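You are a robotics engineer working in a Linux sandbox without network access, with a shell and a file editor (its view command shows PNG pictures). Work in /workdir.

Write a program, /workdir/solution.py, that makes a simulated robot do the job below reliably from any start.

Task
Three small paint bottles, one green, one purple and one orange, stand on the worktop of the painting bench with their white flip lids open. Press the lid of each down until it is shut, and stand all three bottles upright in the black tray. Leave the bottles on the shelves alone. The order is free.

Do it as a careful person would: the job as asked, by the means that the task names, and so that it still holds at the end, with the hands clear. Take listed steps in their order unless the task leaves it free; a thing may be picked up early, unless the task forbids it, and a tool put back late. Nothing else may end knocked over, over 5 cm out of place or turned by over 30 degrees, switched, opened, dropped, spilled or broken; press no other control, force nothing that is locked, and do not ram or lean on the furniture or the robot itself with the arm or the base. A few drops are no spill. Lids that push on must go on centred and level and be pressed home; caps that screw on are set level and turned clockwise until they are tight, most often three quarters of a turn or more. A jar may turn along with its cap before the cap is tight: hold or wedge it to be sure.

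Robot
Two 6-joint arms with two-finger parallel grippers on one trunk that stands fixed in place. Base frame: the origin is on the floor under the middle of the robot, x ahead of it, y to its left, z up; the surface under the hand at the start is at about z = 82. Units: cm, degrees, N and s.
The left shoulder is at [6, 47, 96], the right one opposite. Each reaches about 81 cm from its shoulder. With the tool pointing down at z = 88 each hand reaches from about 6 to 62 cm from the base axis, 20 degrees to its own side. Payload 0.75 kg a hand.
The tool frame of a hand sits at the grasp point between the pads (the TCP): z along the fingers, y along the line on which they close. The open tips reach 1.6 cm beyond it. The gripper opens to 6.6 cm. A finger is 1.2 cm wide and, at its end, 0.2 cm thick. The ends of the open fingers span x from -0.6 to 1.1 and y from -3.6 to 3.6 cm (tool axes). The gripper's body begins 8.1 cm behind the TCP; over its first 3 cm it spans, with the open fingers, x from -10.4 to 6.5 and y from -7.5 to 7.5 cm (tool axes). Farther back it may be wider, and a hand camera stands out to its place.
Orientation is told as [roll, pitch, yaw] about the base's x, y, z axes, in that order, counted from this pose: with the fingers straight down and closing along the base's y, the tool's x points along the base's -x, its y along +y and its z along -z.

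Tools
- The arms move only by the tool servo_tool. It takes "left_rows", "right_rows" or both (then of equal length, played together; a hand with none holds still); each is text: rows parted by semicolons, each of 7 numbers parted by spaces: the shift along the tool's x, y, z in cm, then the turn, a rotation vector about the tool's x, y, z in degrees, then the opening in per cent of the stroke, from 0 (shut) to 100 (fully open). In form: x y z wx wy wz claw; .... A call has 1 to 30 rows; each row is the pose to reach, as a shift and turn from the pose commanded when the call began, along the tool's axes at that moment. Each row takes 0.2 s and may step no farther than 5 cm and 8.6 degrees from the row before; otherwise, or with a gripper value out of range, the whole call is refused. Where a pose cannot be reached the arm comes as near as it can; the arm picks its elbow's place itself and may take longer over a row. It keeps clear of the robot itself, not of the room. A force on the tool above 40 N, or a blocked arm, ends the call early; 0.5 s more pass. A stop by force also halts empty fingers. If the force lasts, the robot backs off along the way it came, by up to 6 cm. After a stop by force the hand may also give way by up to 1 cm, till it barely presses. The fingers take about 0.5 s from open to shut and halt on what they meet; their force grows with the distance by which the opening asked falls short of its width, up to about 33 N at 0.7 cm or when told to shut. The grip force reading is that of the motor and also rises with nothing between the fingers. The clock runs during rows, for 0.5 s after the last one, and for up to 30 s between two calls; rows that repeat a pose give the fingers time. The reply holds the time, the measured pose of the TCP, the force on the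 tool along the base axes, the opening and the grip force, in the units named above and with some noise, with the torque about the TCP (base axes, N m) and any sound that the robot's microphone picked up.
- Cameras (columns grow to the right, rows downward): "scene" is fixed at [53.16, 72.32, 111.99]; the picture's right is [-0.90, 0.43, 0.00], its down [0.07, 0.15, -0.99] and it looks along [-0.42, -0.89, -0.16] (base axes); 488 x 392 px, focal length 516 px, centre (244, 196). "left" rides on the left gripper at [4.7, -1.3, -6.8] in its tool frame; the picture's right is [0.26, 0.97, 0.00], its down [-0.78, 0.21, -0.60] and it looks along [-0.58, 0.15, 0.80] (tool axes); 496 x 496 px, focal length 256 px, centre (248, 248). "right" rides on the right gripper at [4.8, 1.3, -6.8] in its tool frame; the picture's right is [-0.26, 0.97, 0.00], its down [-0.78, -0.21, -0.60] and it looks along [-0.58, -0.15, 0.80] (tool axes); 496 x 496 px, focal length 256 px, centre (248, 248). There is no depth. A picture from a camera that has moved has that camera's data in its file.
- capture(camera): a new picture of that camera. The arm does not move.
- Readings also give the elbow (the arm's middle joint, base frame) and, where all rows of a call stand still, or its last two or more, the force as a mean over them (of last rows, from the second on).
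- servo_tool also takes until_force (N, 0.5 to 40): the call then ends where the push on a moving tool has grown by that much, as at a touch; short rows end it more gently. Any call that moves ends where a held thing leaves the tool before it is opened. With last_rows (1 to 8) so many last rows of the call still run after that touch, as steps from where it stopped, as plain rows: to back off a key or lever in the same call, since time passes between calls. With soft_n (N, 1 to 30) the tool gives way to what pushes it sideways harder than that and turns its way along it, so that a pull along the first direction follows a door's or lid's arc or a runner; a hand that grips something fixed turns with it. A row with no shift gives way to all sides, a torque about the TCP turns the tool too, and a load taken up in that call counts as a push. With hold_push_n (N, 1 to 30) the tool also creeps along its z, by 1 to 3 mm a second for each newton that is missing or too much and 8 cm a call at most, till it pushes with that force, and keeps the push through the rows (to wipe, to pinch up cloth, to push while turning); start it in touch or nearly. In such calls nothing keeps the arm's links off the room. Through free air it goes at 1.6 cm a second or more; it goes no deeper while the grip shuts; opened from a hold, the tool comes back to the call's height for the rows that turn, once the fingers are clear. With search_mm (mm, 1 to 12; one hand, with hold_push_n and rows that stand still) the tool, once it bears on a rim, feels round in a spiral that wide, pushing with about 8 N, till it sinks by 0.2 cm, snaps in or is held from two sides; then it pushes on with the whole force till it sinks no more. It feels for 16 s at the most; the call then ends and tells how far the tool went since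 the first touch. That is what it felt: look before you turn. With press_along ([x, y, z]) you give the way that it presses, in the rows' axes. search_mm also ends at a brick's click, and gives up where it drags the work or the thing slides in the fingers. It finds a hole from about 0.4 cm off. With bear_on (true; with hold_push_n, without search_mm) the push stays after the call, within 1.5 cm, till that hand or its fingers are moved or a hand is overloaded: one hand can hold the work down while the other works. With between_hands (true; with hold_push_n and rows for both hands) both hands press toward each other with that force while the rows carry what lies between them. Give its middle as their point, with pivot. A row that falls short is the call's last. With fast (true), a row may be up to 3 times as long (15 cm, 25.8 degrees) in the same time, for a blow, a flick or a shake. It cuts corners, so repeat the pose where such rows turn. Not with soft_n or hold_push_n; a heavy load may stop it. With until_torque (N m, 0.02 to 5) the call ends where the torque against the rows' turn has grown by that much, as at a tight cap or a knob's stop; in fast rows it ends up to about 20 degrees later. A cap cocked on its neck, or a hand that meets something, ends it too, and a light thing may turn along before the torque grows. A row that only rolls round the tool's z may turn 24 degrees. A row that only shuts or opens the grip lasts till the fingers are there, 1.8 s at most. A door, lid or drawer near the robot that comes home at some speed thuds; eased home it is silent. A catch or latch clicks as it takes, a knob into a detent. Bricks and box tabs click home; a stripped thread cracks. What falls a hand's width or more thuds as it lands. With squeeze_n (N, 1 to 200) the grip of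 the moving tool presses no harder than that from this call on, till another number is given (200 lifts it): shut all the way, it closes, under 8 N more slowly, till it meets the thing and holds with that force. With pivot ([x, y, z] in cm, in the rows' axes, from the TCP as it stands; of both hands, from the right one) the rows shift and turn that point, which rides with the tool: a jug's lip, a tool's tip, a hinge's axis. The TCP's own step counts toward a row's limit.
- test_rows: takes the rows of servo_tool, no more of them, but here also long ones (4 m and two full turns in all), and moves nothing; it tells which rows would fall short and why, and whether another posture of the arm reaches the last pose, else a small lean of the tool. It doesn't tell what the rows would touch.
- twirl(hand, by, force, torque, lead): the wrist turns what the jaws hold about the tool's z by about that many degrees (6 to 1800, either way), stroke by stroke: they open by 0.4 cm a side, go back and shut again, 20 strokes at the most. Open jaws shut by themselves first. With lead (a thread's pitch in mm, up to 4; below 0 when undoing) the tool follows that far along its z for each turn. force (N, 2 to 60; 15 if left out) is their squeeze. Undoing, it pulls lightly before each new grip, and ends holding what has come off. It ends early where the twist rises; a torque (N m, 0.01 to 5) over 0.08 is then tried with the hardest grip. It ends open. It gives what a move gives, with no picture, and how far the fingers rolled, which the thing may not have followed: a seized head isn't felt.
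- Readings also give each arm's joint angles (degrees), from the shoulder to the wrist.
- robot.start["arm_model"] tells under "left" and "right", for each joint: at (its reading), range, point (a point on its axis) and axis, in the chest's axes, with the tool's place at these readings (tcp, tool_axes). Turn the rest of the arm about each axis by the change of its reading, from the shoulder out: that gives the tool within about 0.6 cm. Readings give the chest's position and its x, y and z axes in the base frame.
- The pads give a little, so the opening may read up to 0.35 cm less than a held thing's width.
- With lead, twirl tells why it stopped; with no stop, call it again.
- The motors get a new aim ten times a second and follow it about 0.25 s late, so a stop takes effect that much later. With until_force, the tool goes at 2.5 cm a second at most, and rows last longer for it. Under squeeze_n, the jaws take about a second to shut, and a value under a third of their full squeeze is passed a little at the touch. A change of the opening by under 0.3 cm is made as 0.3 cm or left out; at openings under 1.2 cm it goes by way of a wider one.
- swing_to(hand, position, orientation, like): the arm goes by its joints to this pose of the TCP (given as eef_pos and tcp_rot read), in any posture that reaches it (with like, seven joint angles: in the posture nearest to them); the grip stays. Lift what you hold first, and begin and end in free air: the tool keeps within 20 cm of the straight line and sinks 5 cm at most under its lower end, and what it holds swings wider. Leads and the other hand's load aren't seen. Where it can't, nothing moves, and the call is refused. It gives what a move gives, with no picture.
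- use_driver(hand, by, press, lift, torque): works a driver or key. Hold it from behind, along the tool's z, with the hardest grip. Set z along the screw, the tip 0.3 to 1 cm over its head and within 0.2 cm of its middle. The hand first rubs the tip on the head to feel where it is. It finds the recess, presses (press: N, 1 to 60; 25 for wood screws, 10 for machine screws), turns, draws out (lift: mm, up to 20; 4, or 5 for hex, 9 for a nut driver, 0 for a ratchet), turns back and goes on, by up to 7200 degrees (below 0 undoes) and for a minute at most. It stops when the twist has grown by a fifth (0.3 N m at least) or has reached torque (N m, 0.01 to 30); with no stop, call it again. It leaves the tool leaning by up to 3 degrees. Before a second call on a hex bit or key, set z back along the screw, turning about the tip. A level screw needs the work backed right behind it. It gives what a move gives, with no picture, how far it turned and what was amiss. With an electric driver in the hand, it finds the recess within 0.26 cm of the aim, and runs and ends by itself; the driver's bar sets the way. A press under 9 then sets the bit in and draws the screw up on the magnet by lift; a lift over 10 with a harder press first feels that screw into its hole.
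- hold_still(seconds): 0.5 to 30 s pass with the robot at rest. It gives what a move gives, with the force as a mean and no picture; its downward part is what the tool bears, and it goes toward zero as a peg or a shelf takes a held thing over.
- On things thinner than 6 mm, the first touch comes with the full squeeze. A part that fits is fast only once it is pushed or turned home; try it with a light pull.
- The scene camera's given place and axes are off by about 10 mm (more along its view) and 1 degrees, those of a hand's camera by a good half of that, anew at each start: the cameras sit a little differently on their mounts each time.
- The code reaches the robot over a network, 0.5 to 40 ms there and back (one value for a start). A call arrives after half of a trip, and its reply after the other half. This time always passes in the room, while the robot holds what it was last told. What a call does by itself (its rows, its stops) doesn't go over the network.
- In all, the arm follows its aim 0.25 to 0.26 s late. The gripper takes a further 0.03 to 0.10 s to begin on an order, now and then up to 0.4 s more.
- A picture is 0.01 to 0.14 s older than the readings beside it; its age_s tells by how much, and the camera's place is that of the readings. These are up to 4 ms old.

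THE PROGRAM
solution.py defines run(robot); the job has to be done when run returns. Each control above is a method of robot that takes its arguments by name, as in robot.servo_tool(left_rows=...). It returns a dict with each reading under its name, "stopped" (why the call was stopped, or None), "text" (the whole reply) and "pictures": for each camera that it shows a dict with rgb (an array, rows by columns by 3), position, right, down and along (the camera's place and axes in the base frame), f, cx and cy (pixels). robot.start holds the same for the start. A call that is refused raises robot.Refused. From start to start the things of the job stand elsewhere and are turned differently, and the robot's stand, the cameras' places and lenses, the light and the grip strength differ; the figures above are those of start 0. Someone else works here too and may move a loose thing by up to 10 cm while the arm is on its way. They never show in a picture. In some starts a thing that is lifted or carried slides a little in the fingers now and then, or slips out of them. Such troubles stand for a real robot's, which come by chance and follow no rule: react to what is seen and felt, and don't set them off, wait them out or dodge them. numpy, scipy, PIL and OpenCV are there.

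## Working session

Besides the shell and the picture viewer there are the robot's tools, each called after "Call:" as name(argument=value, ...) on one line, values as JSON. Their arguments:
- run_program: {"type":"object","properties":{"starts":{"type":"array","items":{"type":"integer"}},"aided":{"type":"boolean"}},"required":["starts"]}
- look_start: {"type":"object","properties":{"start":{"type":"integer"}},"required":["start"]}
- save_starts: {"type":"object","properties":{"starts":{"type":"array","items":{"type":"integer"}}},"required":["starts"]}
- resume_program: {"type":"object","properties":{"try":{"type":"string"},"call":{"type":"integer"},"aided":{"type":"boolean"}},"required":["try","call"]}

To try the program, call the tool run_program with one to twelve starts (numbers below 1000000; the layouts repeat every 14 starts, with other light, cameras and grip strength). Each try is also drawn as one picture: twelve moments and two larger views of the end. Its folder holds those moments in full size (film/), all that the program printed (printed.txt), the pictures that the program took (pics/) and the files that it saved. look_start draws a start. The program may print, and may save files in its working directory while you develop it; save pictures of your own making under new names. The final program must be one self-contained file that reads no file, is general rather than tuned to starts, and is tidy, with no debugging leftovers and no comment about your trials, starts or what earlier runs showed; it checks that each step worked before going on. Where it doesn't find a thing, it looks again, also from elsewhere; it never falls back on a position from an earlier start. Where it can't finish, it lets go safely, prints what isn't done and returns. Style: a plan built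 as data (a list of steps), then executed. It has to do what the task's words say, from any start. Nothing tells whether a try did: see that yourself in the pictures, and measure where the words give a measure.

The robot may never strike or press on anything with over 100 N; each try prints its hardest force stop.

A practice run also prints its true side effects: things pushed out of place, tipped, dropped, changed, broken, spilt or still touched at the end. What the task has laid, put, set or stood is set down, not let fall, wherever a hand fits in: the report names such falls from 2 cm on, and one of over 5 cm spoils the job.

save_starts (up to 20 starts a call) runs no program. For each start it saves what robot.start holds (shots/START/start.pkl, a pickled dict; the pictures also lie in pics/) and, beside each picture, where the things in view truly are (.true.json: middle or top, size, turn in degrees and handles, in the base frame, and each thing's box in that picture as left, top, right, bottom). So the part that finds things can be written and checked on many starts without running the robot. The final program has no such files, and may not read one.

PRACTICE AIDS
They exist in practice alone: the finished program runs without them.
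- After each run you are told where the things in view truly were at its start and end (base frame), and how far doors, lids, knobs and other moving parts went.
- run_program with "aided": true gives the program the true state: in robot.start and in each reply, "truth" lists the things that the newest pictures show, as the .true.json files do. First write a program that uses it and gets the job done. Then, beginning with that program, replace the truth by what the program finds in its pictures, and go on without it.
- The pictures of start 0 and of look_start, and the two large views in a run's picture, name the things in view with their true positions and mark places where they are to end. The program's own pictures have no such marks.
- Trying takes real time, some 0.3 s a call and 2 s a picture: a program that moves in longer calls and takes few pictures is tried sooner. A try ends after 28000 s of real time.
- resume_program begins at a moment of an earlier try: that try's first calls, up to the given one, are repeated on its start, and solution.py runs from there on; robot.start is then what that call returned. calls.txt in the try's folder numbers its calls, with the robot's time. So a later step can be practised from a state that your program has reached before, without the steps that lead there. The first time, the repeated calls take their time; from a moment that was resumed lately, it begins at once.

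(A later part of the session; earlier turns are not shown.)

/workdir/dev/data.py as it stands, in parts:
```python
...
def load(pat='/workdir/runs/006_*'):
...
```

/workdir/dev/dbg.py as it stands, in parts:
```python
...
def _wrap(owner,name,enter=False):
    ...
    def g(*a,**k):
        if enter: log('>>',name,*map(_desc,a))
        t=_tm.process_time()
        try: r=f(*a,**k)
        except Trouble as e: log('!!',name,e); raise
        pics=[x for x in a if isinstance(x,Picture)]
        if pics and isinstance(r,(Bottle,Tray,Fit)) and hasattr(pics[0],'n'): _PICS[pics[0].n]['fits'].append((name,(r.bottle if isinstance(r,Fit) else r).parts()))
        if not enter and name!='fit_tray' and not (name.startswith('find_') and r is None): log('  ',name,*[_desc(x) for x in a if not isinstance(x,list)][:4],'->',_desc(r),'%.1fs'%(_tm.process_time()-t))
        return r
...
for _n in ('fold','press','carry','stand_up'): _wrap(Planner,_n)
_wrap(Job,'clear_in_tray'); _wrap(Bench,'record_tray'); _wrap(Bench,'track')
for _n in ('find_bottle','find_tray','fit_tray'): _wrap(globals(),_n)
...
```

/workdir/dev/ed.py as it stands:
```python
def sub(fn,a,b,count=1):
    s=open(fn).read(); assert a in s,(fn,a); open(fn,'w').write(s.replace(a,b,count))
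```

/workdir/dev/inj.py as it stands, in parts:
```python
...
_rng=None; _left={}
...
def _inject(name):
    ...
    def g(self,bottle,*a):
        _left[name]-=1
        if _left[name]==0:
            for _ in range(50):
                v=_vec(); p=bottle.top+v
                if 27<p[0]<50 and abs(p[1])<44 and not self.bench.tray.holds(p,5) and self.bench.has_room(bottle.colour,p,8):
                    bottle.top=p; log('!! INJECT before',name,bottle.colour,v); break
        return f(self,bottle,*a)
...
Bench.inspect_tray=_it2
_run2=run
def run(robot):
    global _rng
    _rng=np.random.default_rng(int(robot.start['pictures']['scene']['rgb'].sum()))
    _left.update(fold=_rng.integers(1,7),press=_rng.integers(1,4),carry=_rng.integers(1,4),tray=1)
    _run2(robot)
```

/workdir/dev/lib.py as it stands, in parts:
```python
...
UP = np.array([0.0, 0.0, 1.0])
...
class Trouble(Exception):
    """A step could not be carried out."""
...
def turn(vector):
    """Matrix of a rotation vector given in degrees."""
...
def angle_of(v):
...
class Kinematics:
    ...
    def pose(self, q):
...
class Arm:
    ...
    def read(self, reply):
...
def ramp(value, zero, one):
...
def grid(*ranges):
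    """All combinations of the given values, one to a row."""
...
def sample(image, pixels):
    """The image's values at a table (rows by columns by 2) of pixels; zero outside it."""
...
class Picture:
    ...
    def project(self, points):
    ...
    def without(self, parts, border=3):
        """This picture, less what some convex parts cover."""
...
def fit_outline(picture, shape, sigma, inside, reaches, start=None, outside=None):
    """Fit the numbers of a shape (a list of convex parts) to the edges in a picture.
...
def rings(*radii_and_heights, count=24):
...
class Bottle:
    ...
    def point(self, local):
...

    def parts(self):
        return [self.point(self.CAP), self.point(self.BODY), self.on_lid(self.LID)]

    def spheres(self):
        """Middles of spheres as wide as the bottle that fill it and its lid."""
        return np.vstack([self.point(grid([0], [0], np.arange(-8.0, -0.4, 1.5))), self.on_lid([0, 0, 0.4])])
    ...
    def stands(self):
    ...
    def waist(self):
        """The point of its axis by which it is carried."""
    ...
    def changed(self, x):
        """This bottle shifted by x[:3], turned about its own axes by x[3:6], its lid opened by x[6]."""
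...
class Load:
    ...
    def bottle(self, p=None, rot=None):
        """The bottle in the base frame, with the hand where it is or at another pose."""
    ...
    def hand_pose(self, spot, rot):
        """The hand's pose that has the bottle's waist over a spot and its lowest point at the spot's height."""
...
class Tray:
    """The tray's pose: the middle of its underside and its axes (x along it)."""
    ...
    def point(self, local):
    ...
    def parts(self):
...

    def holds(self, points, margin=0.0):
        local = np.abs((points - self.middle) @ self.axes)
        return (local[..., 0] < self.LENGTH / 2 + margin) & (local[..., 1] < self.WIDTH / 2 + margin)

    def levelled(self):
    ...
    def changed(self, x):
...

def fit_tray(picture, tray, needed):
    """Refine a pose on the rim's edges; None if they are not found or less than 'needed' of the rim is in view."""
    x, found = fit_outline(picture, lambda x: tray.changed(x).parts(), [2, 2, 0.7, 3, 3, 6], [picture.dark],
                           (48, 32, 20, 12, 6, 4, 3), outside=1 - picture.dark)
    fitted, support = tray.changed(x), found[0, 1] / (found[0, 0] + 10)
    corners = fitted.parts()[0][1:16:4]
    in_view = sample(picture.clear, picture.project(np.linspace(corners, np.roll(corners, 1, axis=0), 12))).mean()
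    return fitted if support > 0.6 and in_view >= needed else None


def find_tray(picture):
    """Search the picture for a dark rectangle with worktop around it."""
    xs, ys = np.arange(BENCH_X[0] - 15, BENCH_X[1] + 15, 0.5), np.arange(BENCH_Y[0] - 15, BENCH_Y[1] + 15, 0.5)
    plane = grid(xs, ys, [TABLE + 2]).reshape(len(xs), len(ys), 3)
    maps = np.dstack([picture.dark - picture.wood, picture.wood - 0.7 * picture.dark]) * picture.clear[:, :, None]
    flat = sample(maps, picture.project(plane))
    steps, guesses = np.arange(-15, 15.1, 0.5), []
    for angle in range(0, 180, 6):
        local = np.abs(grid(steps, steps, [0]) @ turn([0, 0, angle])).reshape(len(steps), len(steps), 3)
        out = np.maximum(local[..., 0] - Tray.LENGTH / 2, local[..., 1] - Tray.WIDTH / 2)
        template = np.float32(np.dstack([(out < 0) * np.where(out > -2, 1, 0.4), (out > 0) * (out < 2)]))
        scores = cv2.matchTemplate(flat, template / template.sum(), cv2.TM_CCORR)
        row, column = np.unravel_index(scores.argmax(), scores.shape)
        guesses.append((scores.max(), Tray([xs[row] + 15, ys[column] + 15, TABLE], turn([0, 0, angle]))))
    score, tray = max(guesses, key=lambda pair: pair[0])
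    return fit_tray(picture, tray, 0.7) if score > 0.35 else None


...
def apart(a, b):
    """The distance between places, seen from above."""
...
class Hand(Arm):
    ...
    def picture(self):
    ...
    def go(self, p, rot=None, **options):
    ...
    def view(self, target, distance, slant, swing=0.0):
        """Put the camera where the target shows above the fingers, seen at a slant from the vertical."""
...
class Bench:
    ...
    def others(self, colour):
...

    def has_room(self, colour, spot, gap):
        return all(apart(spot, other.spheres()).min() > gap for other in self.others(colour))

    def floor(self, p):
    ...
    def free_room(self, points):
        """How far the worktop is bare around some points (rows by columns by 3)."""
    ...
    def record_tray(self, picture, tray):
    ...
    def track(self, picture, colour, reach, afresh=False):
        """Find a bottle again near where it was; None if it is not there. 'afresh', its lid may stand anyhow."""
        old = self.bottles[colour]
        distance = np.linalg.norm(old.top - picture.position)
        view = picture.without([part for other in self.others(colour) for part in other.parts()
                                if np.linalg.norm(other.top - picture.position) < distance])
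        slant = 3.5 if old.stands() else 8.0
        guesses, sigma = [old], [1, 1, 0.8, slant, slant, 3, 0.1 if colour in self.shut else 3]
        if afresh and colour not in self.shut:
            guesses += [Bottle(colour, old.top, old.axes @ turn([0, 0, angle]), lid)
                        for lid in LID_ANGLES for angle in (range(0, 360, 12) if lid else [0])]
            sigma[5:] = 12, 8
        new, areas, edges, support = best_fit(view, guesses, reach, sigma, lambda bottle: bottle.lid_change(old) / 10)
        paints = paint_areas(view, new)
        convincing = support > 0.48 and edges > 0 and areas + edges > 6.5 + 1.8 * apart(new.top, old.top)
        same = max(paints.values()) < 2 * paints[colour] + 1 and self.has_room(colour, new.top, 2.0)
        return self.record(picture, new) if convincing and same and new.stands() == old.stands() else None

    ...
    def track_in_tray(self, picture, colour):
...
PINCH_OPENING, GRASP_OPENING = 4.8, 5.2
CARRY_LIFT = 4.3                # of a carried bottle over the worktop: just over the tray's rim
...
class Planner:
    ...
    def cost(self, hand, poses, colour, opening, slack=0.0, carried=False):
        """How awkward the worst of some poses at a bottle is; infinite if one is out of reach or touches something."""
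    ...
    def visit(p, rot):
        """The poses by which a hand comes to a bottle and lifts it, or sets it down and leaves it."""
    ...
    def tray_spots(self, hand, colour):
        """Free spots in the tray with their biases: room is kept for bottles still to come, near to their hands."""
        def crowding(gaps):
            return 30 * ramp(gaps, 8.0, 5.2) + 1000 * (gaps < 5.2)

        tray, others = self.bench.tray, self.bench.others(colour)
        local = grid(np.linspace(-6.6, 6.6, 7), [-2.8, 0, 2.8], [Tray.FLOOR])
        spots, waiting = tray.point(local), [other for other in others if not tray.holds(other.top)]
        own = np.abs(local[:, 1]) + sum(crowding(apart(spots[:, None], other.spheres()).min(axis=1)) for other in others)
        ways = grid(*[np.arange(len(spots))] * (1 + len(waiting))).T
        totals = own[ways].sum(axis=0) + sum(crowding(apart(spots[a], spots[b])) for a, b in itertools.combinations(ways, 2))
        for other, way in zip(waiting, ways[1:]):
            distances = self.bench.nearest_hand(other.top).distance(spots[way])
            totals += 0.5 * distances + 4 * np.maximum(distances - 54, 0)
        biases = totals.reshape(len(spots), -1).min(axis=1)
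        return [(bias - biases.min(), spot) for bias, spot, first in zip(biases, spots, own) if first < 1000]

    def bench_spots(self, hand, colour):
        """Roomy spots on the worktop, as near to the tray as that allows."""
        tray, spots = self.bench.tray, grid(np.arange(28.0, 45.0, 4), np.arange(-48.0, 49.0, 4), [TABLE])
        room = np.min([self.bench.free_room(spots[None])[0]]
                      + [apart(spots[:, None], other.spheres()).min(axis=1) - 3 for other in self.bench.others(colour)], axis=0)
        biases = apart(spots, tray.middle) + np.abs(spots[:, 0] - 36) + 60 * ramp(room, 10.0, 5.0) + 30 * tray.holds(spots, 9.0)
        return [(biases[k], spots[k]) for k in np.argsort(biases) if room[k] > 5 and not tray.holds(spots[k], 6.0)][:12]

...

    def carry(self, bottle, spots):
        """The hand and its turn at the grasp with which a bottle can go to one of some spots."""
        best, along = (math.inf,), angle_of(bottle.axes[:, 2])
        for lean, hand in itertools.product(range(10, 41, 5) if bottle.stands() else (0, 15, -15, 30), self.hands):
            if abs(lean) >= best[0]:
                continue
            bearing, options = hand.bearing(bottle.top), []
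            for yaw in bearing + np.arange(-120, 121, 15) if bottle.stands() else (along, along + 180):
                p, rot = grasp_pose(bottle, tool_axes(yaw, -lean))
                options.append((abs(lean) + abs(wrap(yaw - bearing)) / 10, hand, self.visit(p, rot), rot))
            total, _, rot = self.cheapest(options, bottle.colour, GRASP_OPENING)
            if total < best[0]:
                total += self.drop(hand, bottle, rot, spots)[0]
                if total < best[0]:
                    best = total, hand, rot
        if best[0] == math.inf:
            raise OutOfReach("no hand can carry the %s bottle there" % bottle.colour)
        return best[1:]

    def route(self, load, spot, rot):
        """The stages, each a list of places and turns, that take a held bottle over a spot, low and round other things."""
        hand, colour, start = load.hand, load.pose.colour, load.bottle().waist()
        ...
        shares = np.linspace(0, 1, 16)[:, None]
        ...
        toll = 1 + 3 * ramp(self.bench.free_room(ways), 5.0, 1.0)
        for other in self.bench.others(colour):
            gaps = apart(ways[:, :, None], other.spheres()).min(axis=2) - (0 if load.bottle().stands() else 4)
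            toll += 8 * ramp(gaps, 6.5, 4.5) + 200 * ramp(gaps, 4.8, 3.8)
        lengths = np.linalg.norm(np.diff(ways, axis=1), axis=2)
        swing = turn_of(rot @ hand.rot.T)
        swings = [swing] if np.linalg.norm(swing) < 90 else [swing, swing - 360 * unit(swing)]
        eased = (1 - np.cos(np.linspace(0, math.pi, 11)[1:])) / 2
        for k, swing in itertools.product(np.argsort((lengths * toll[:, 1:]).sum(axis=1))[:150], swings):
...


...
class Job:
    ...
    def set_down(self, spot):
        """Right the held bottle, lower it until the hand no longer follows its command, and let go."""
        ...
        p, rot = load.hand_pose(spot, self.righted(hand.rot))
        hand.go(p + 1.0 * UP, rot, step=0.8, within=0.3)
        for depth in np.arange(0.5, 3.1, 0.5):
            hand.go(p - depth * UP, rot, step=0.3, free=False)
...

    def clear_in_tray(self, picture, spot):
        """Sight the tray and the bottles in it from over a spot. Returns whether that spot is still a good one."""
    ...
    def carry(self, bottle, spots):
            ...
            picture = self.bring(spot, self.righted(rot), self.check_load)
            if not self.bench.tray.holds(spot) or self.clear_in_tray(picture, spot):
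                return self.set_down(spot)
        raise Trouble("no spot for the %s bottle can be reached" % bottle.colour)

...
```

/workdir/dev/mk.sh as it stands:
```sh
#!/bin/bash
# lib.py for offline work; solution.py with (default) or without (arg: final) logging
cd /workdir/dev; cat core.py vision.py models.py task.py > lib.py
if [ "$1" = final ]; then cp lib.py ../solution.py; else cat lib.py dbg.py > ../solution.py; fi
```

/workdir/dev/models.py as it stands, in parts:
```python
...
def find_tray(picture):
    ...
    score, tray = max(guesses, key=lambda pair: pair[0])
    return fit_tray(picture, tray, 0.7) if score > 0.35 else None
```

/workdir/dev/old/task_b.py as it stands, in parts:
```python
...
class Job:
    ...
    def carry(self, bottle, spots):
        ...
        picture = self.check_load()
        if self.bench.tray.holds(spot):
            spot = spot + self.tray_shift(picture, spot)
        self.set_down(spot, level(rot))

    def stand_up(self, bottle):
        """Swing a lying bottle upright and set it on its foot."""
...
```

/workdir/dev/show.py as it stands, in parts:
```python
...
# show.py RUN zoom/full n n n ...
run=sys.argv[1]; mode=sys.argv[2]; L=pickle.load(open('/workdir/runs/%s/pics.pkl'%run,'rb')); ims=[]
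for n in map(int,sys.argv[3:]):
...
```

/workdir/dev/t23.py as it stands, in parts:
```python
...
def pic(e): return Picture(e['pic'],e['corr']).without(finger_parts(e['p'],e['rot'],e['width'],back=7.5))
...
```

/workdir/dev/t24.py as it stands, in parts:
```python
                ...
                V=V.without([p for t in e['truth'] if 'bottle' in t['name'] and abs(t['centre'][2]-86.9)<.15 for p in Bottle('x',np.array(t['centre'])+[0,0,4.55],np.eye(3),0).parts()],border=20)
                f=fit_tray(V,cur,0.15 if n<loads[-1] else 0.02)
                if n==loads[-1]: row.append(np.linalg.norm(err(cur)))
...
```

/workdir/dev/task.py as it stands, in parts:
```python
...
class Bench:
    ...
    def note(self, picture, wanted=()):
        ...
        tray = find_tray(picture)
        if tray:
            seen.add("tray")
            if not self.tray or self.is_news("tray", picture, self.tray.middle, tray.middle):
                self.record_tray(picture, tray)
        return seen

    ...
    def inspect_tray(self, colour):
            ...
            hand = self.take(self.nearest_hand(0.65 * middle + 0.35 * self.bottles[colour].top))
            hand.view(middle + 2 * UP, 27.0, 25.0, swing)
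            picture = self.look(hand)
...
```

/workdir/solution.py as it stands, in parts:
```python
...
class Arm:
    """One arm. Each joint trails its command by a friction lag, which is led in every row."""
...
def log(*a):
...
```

View /workdir/view/a.png

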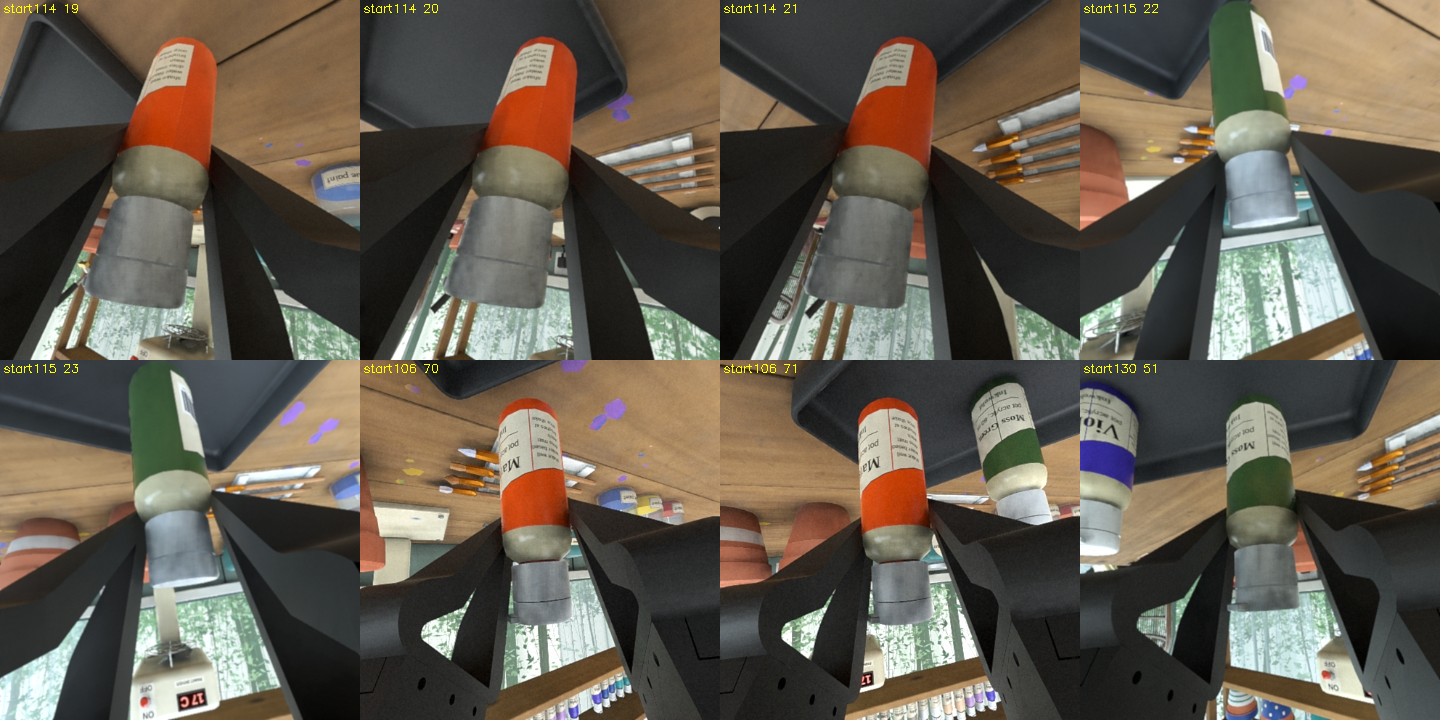

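```bash
cd /workdir/dev; python - <<'E'
from ed import sub
sub('models.py','''    def parts(self):
        corner = rings((1.0, 0.0), count=16) @ turn([0, 0, 11.25])
        rim = corner + np.sign(corner) * [self.LENGTH / 2 - 1, self.WIDTH / 2 - 1, 0]
        return [self.point(np.vstack([rim + self.HEIGHT * UP, rim - 0.2 * np.sign(corner)]))]
''','''    def rim(self):
        """Points all round the rim, and under them round the foot."""
        corner = rings((1.0, 0.0), count=16) @ turn([0, 0, 11.25])
        rim = corner + np.sign(corner) * [self.LENGTH / 2 - 1, self.WIDTH / 2 - 1, 0]
        rim = np.vstack([rim, *np.linspace(rim[[3, 7, 11, 15]], rim[[4, 8, 12, 0]], 12)])
        return self.point(np.vstack([rim + self.HEIGHT * UP, rim - 0.2 * np.sign(rim)]))
''')
s=open('models.py').read()
a=s.index("def fit_tray("); b=s.index("def find_tray")
s=s[:a]+'''def fit_tray(picture, tray, needed):
    """Refine a pose on the rim's edges; None if they are not found or less than 'needed' of the rim is in view."""
    ahead = np.abs(picture.project(tray.rim()) - picture.centre).max(axis=1) < 1.8 * picture.focal
    if ahead.mean() < 0.1:
        return None
    x, found = fit_outline(picture, lambda x: [tray.changed(x).rim()[ahead]], [2, 2, 0.7, 3, 3, 6], [picture.dark],
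                           (48, 32, 20, 12, 6, 4, 3), outside=1 - picture.dark)
    fitted, support = tray.changed(x), found[0, 1] / (found[0, 0] + 10)
    in_view = sample(picture.clear, picture.project(fitted.rim()[None])).mean()
    return fitted if support > 0.6 and in_view >= needed else None


'''+s[b:]
open('models.py','w').write(s)
sub('dbg.py',"(r.bottle if isinstance(r,Fit) else r).parts()","[r.rim()] if isinstance(r,Tray) else (r.bottle if isinstance(r,Fit) else r).parts()")
E
./mk.sh; grep -n 'tray.*parts()' task.py models.py; python - <<'E'
import sys; sys.path.insert(0,'/workdir/dev')
from lib import *
print(np.round(Tray([0,0,0],np.eye(3)).rim()[:24],1))
E
sed -i 's/0.15 if n<loads\[-1\] else 0.02/0.1/' t24.py; python t24.py 014 015 016
```

```text
[[ 11.   -6.2   2.5]
 [ 11.    6.2   2.5]
 [ 10.8   6.6   2.5]
 [ 10.6   6.8   2.5]
 [ 10.2   7.    2.5]
 [-10.2   7.    2.5]
 [-10.6   6.8   2.5]
 [-10.8   6.6   2.5]
 [-11.    6.2   2.5]
 [-11.   -6.2   2.5]
 [-10.8  -6.6   2.5]
 [-10.6  -6.8   2.5]
 [-10.2  -7.    2.5]
 [ 10.2  -7.    2.5]
 [ 10.6  -6.8   2.5]
 [ 10.8  -6.6   2.5]
 [ 10.6   6.8   2.5]
 [-10.8   6.6   2.5]
 [-10.6  -6.8   2.5]
 [ 10.8  -6.6   2.5]
 [ 10.5   6.8   2.5]
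 [-10.8   6.5   2.5]
 [-10.5  -6.8   2.5]
 [ 10.8  -6.5   2.5]]
014_start102 [-1.  -1.7] 20:- 21:- 22:-
014_start106 [-0.9 -1.4] 68:- 69:- 70:- 71:-
014_start107 [ 0.8 -0.1] 20:- 21:- 22:[0.2 0.7] 23:[1.3 0.3]
015_start112 [-1.5  0.9] 19:- 20:- 21:-
015_start114 [-0.5  1.5] 19:- 20:- 21:-
015_start115 [-1.9 -2.2] 21:- 22:- 23:[-0.3 -0.5]
016_start126 [0.3 0.8] 65:- 66:- 67:[0.4 0.4] 68:-
016_start128 [-0.7  1.8] 37:- 38:- 39:[-0.3  0. ] 40:[-0.3  0.5] 41:-
016_start130 [-1.2 -0.9] 49:- 50:- 51:-
016_start132 [-0.2 -0.6] 22:- 23:- 24:-
016_start134 [ 0.3 -0.7] 67:- 68:- 69:- 70:-
[[0.9 0.8 0.6]
 [1.7 1.7 1.5]
 [2.9 2.9 2.9]]
```

```bash
cd /workdir/dev; python - <<'E'
from ed import sub
sub('models.py','''    def rim(self):
        """Points all round the rim, and under them round the foot."""
        corner = rings((1.0, 0.0), count=16) @ turn([0, 0, 11.25])
        rim = corner + np.sign(corner) * [self.LENGTH / 2 - 1, self.WIDTH / 2 - 1, 0]
        rim = np.vstack([rim, *np.linspace(rim[[3, 7, 11, 15]], rim[[4, 8, 12, 0]], 12)])
        return self.point(np.vstack([rim + self.HEIGHT * UP, rim - 0.2 * np.sign(rim)]))
''','''    def rim(self):
        """Points all round the rim with its rounded corners, and under them round the foot."""
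        half = np.array([self.LENGTH / 2, self.WIDTH / 2, 1.0])
        edge = rings((np.linalg.norm(half), 0.0), count=180).clip(-half, half)
        core = edge.clip(1 - half, half - 1)
        outward = (edge - core) / np.linalg.norm(edge - core, axis=1, keepdims=True)
        return self.point(np.vstack([core + outward + self.HEIGHT * UP, core + 0.8 * outward]))
''')
E
./mk.sh; python t24.py 014 015 016
```

```text
014_start102 [-1.  -1.7] 20:- 21:[-0.6 -1.9] 22:[-1.  -0.6]
014_start106 [-0.9 -1.4] 68:- 69:- 70:- 71:[-1.2 -0.2]
014_start107 [ 0.8 -0.1] 20:- 21:- 22:[0.3 0.7] 23:[1.3 0.3]
015_start112 [-1.5  0.9] 19:[1.9 1.9] 20:[0.9 0.7] 21:[1.  0.2]
015_start114 [-0.5  1.5] 19:- 20:- 21:[-1.1  0.4]
015_start115 [-1.9 -2.2] 21:- 22:[-0.7 -0.5] 23:[-0.3 -0.5]
016_start126 [0.3 0.8] 65:- 66:[1.3 0.5] 67:[0.4 0.4] 68:[0.9 0.5]
016_start128 [-0.7  1.8] 37:- 38:- 39:[-0.3  0. ] 40:[-0.3  0.5] 41:[-0.4  0.8]
016_start130 [-1.2 -0.9] 49:- 50:[-0.7 -1.9] 51:[-0.4 -1.1]
016_start132 [-0.2 -0.6] 22:[-0.1 -0.4] 23:[-0.1 -0.4] 24:[-0.4 -0.2]
016_start134 [ 0.3 -0.7] 67:- 68:- 69:- 70:[-0.6 -0.5]
[[0.9 0.7 0.5]
 [1.7 1.6 1.1]
 [2.9 3.  3. ]]
```

```bash
cd /workdir/dev; python - <<'E'
from ed import sub
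sub('models.py','''    def holds(self, points, margin=0.0):
        local = np.abs((points - self.middle) @ self.axes)
        return (local[..., 0] < self.LENGTH / 2 + margin) & (local[..., 1] < self.WIDTH / 2 + margin)
''','''    def inset(self, points):
        """How far within the rim's outer edge some points lie."""
        local = np.abs((points - self.middle) @ self.axes)
        return np.minimum(self.LENGTH / 2 - local[..., 0], self.WIDTH / 2 - local[..., 1])

    def holds(self, points, margin=0.0):
        return self.inset(points) > -margin
''')
sub('task.py','''    def has_room(self, colour, spot, gap):
        return all(apart(spot, other.spheres()).min() > gap for other in self.others(colour))
''','''    def gaps(self, colour, spots):
        """How far some spots are from the nearest other bottle's axis."""
        spheres = np.vstack([np.full(3, 1000.0)] + [other.spheres() for other in self.others(colour)])
        return apart(spots[..., None, :], spheres).min(axis=-1)
''')
sub('task.py',"self.has_room(colour, new.top, 2.0)","self.gaps(colour, new.top) > 2.0")
sub('task.py',"return 30 * ramp(gaps, 8.0, 5.2) + 1000 * (gaps < 5.2)","return 30 * ramp(gaps, 8.0, 5.2) + 60 * ramp(gaps, 5.4, 4.6) + 1000 * (gaps < 4.6)")
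sub('task.py','''        local = grid(np.linspace(-6.6, 6.6, 7), [-2.8, 0, 2.8], [Tray.FLOOR])
''','''        local = np.vstack([grid(np.linspace(-6.6, 6.6, 7), [-2.8, 0, 2.8], [Tray.FLOOR]),
                           grid([-7.7, 7.7], [-3.7, 3.7], [Tray.FLOOR])])
''')
sub('task.py','''        own = np.abs(local[:, 1]) + sum(crowding(apart(spots[:, None], other.spheres()).min(axis=1)) for other in others)
''','''        own = np.abs(local[:, 1]) + 30 * (tray.inset(spots) < 4)
        own += sum(crowding(apart(spots[:, None], other.spheres()).min(axis=1)) for other in others)
''')
sub('task.py','''        room = np.min([self.bench.free_room(spots[None])[0]]
                      + [apart(spots[:, None], other.spheres()).min(axis=1) - 3 for other in self.bench.others(colour)], axis=0)
''','''        room = np.minimum(self.bench.free_room(spots[None])[0], self.bench.gaps(colour, spots) - 3)
''')
sub('task.py','''    def carry(self, bottle, spots):
        """The hand and its turn at the grasp''','''    def nudge(self, load, wanted):
        """A roomy spot in the tray, near a wanted one and a short way from the held bottle; None if there is none."""
        hand, colour, steps = load.hand, load.pose.colour, np.arange(-3.0, 3.1, 0.25)
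        spots = grid(steps, steps, [0]) + [*load.bottle().waist()[:2], wanted[2]]
        crowding = ramp(self.bench.tray.inset(spots), 4.2, 2.8) ** 2 + ramp(self.bench.gaps(colour, spots), 5.6, 4.0) ** 2
        for k in np.argsort(apart(spots, wanted) + 8 * crowding):
            poses = self.visit(*load.hand_pose(spots[k], hand.rot))
            if crowding[k] < 1 and self.cost(hand, poses, colour, GRASP_OPENING, slack=0.6, carried=True) < math.inf:
                return spots[k]
        return None

    def carry(self, bottle, spots):
        """The hand and its turn at the grasp''')
sub('task.py','''        for other in self.bench.others(colour):
            gaps = apart(ways[:, :, None], other.spheres()).min(axis=2) - (0 if load.bottle().stands() else 4)
            toll += 8 * ramp(gaps, 6.5, 4.5) + 200 * ramp(gaps, 4.8, 3.8)
''','''        gaps = self.bench.gaps(colour, ways) - (0 if load.bottle().stands() else 4)
        toll += 8 * ramp(gaps, 6.5, 4.5) + 200 * ramp(gaps, 4.8, 3.8)
''')
sub('task.py',"np.linspace(0, math.pi, 11)[1:]","np.linspace(0, math.pi, 15)[1:]")
sub('task.py','''        hand.go(p + 1.0 * UP, rot, step=0.8, within=0.3)
''','''        if apart(p, hand.p) > 1.0:
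            hand.go(load.hand_pose(spot + (CARRY_LIFT - Tray.FLOOR) * UP, rot)[0], rot, step=0.8)
        hand.go(p + 1.0 * UP, rot, step=0.8, within=0.3)
''')
s=open('task.py').read()
a=s.index("    def clear_in_tray("); b=s.index("    def carry(self, bottle, spots):\n        \"\"\"Take a bottle to")
s=s[:a]+'''    def sight_spot(self, picture, spot):
        """Sight the tray and the bottles in it from over a spot. Returns that spot, corrected, or None if it is no good."""
        bench, colour = self.bench, self.load.pose.colour
        local = (spot - bench.tray.middle) @ bench.tray.axes
        picture = picture.without(self.load.bottle().parts(), border=14)
        bench.track_in_tray(picture, colour)
        view = picture.without([part for other in bench.others(colour) for part in other.parts()], border=14)
        tray = fit_tray(view, bench.tray, 0.1)
        if tray is None:
            raise Trouble("the tray is not where it was")
        bench.record_tray(view, tray)
        spot = self.planner.nudge(self.load, bench.tray.point(local))
        if spot is not None:
            pixels = view.project(spot + rings((2.4, 0), (1.8, 0), (1.0, 0))[None])
            clear = sample(view.clear, pixels)
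            if (clear * (1 - sample(view.dark, pixels))).sum() > 0.15 * clear.sum() + 1:
                raise Trouble("the spot in the tray is not free")
        return spot

'''+s[b:]
open('task.py','w').write(s)
sub('task.py','''            if not self.bench.tray.holds(spot) or self.clear_in_tray(picture, spot):
                return self.set_down(spot)
''','''            if self.bench.tray.holds(spot):
                spot = self.sight_spot(picture, spot)
            if spot is not None:
                return self.set_down(spot)
''')
sub('dbg.py',"'clear_in_tray'","'sight_spot'")
sub('inj.py',"self.bench.has_room(bottle.colour,p,8)","self.bench.gaps(bottle.colour,p)>8")
E
./mk.sh; python -m pyflakes lib.py; grep -n has_room *.py | grep -v lib.py; cat t11.py | head -40
```

```text
from lib import *
import pickle,time,sys
np.set_printoptions(suppress=True,linewidth=170,precision=1)
L=pickle.load(open('/workdir/dev/layouts.pkl','rb'))
class R: pass
def setup(n):
    r=R(); r.start=pickle.load(open('/workdir/shots/%d/start.pkl'%n,'rb'))
    J=Job(r); B=J.bench; B.free[:]=np.clip(49-GROUND[...,0],0,10)
    bs=[t for t in L[n] if 'bottle' in t[0] and t[1][2]<88]; tr=[t for t in L[n] if 'tray' in t[0]][0]
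    B.tray=Tray([*tr[1][:2],82],turn([0,0,tr[3]]))
    for c,t in zip(('green','purple','orange'),bs): B.bottles[c]=Bottle(c,[*t[1][:2],91.1],turn([0,0,t[3]+90]),100)
    return J,B,J.planner
def fake(h,b,rot):
    h.p,h.rot=grasp_pose(b,rot); ld=Load.__new__(Load); ld.hand=h; ld.pose=b.moved(h.rot.T,h.p,np.zeros(3)); h.p=h.p+4.2*UP; return ld
def carry(B,P,b,spots):
    t=time.time(); h,rot=P.carry(b,spots); t=time.time()-t; lean=round(math.degrees(math.acos(min(1,-rot[2,2])))); cost,(spot,rot2)=P.drop(h,b,rot,spots)
    try: n=len(P.route(fake(h,b,rot),spot,rot2))
    except Trouble: n='FAIL'
    b.top=spot+9.1*UP
    return ' %s%d %s d%.0f c%.0f n%s %.0fs|'%(h.side[0],lean,((spot-B.tray.middle)@B.tray.axes)[:2] if B.tray.holds(spot) else 'BENCH%s'%spot[:2],h.distance(spot),cost,n,t)
def job(B,P,lids=True):
    s=''
    for c in sorted(COLOURS,key=lambda c:apart(B.bottles[c].top,B.tray.middle)):
        b=B.bottles[c]
        while lids and b.lid>LID_PRESSABLE:
            h,(pinch,stroke)=P.fold(b); b.lid-=stroke
        if lids: P.press(b)
        b.lid=0
        try: s+=carry(B,P,b,P.tray_spots)
        except OutOfReach:
            s+=carry(B,P,b,P.bench_spots); s+=carry(B,P,b,P.tray_spots)
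    return s
if __name__=='__main__':
  for n in range(14):
    J,B,P=setup(n); print(n,B.tray.middle[:2],job(B,P))
python3.13: No module named pyflakes
```

```bash
cd /workdir/dev; python - <<'E'
from ed import sub
sub('task.py','''        if tray is None:
            raise Trouble("the tray is not where it was")
        bench.record_tray(view, tray)
''','''        if tray:
            bench.record_tray(view, tray)
        elif self.failures[colour] < 2:         # after that, the dark floor at the spot has to do
            raise Trouble("the tray is not where it was")
''')
E
./mk.sh; python t11.py; cat > t25.py <<'E'
from t23 import *
errs=[]; miss=0; new=0; n0=0
for d in sorted(sum([glob.glob('/workdir/runs/%s*'%a) for a in sys.argv[1:]],[])):
    L=pickle.load(open(d+'/pics.pkl','rb'))
    T=[t for e in L for t in e.get('truth') or [] if 'size' in t and abs(t['size'][0]-22)<.1][-1]
    for n,e in enumerate(L):
        old=[f for f in e['fits'] if f[0]=='find_tray']
        if e['p'][2]<97 or e['width']<6 or n<4 or (not old and n%3): continue
        f=find_tray(pic(e)); n0+=bool(old)
        if old and not f: miss+=1; print('miss',d[-12:],n)
        if f and not old: new+=1
        if f: errs.append((apart(f.middle,np.array(T['centre'])),apart((old[0][1][0].mean(0) if old else f.middle),np.array(T['centre']))))
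print(n0,miss,new,np.percentile(errs,[50,90,100],axis=0))
E
python t25.py 015 016
```

```text
0 [37.9 -8.9]  l30 [-2.2  2.8] d64 c16 n2 1s| r10 [ 6.6 -0. ] d45 c3 n2 0s| l15 [-6.6 -2.8] d57 c4 n3 0s|
1 [35.3  0.4]  r10 [-6.6 -2.8] d52 c3 n1 0s| l10 [0.  2.8] d54 c3 n3 0s| l10 [ 6.6 -2.8] d51 c3 n3 0s|
2 [37.7 -4.1]  l25 [-0.  -2.8] d61 c5 n2 1s| l10 [6.6 2.8] d53 c3 n2 0s| r10 [-6.6  2.8] d47 c3 n3 0s|
3 [ 37.7 -12.5]  r40 [ 0.  -2.8] d48 c11 n2 1s| r10 [-6.6  2.8] d40 c3 n2 0s| l25 [6.6 2.8] d61 c5 n3 0s|
4 [ 35.8 -14.9]  r30 [-0.   2.8] d45 c8 n2 1s| l25 [-6.6 -2.8] d63 c11 n2 1s| r10 [ 6.6 -2.8] d37 c3 n3 0s|
5 [36.  -5.4]  r10 [-6.6 -2.8] d45 c3 n1 0s| l15 [-0.   2.8] d58 c9 n3 0s| l20 [ 6.6 -2.8] d60 c9 n3 0s|
6 [ 37.5 -12.1]  r10 [ 0.  -2.8] d49 c3 n2 0s| r10 [-6.6  2.8] d40 c3 n2 0s| l20 [6.6 2.8] d60 c5 n3 0s|
7 [31.5  0.5]  r10 [6.6 2.8] d47 c3 n2 0s| l10 [-6.6  2.8] d52 c3 n2 0s| l10 [-0.  -2.8] d51 c3 n3 0s|
8 [35.4 -3. ]  l15 [ 0.  -2.8] d57 c4 n2 0s| r10 [-6.6  2.8] d49 c3 n2 0s| l10 [6.6 2.8] d53 c3 n3 0s|
9 [35.9 -6.1]  l20 [ 2.2 -2.8] d60 c14 n3 1s| r10 [6.6 2.8] d45 c6 n2 0s| l10 [-6.6 -2.8] d55 c6 n2 0s|
10 [38.2  1.1]  l10 [ 6.6 -2.8] d54 c6 n2 0s| r10 [-6.6 -2.8] d53 c3 n2 0s| l10 [0.  2.8] d54 c3 n3 0s|
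11 [37.7 -1.7]  r10 [6.6 0. ] d50 c3 n1 0s| l10 [-6.6  2.8] d55 c8 n2 0s| l10 [-0.  -2.8] d56 c5 n2 0s|
12 [ 34.5 -10.1]  r10 [ 2.2 -0. ] d46 c3 n2 0s| l15 [-6.6 -2.8] d58 c4 n3 0s| l20 [-6.6  2.8] d57 c16 n2 1s|
13 [30.6 -5.8]  r10 [-6.6  0. ] d42 c3 n1 0s| l10 [2.2 2.8] d55 c5 n3 0s| l10 [ 6.6 -2.8] d54 c10 n3 0s|
miss 015_start117 58
miss 016_start132 25
miss 016_start134 24
miss 016_start134 86
miss 016_start134 126
miss 016_start134 139
117 6 5 [[1.3 1.2]
 [2.3 2.1]
 [3.3 3.1]]
```

```bash
cd /workdir/dev; python - <<'E'
from t23 import *
import lib
for run,n in (('015_start117',58),('016_start132',25),('016_start134',24),('016_start134',86),('016_start134',126),('016_start134',60),('016_start134',59),('016_start134',58)):
    e=pickle.load(open('/workdir/runs/%s/pics.pkl'%run,'rb'))[n]; P=pic(e)
    def ft(picture,tray,needed):
        ahead = np.abs(picture.project(tray.rim()) - picture.centre).max(axis=1) < 1.8 * picture.focal
        x, found = fit_outline(picture, lambda x: [tray.changed(x).rim()[ahead]], [2, 2, 0.7, 3, 3, 6], [picture.dark],(48, 32, 20, 12, 6, 4, 3), outside=1 - picture.dark)
        f=tray.changed(x); print(run,n,'sup %.2f'%(found[0,1]/(found[0,0]+10)),'view %.2f'%sample(picture.clear, picture.project(f.rim()[None])).mean(),f.middle,'%.0f'%angle_of(f.axes[:,0]))
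    lib.fit_tray=ft; lib.find_tray(P)
E
python show.py 016_start134 full 24 59 60 86
```

```text
015_start117 58 sup 0.78 view 0.68 [35.3 -5.3 81.5] 55
016_start132 25 sup 0.94 view 0.66 [ 37.5 -12.7  81.6] 84
016_start134 24 sup 0.90 view 0.70 [34.6 -2.9 81.6] 132
016_start134 86 sup 0.79 view 0.65 [34.1 -2.3 82. ] 131
016_start134 126 sup 0.80 view 0.65 [34.2 -2.3 82.1] 132
016_start134 60 sup 0.90 view 0.70 [34.8 -4.7 82. ] 139
016_start134 58 sup 0.19 view 1.00 [ 59.2 -30.9  82.4] -3
```

View /workdir/view/a.png

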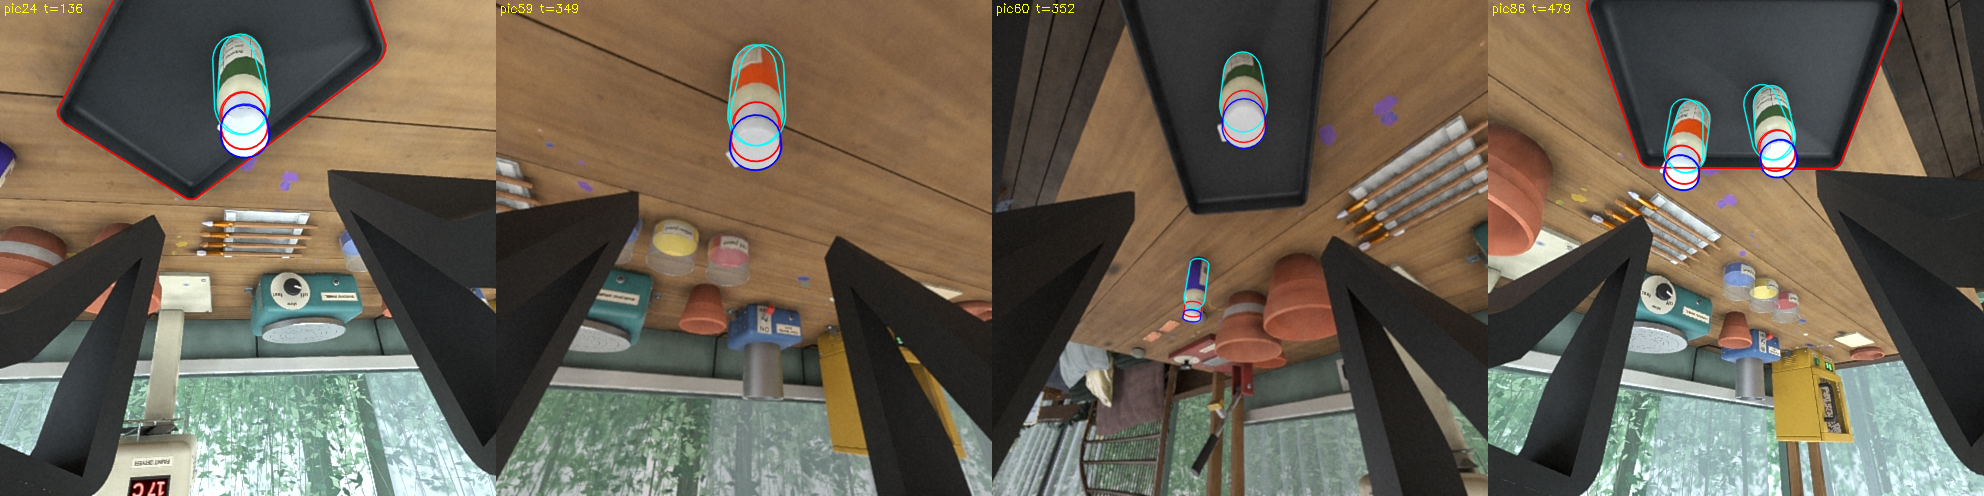

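```bash
cd /workdir/dev; python - <<'E'
from ed import sub
sub('models.py',"fit_tray(picture, tray, 0.7) if","fit_tray(picture, tray, 0.62) if")
sub('task.py',"hand.view(middle + 2 * UP, 27.0, 25.0, swing)","hand.view(middle + 2 * UP, 29.0, 25.0, swing)")
sub('inj.py',"_run2=run","""_af=Arm.follow
def _af2(self,poses,*a,**k):
    if len(poses)==14 and 2.8<self.width<3.5:
        _left['drop']-=1
        if _left['drop']==0:
            n=int(_rng.integers(4,10)); log('!! INJECT drop',n)
            _af(self,poses[:n],rest=0); _af(self,poses[n:n+3],opening=4.6,rest=0); return _af(self,poses[n+3:],opening=0.0)
    return _af(self,poses,*a,**k)
Arm.follow=_af2
_run2=run""")
sub('inj.py',"_left.update(fold=_rng.integers(1,7),press=_rng.integers(1,4),carry=_rng.integers(1,4),tray=1)","_left.update(fold=-1,press=-1,carry=-1,tray=_rng.integers(1,3),drop=_rng.integers(1,7))")
E
./mk.sh; cat inj.py >> ../solution.py
```

```text
(no output)
```

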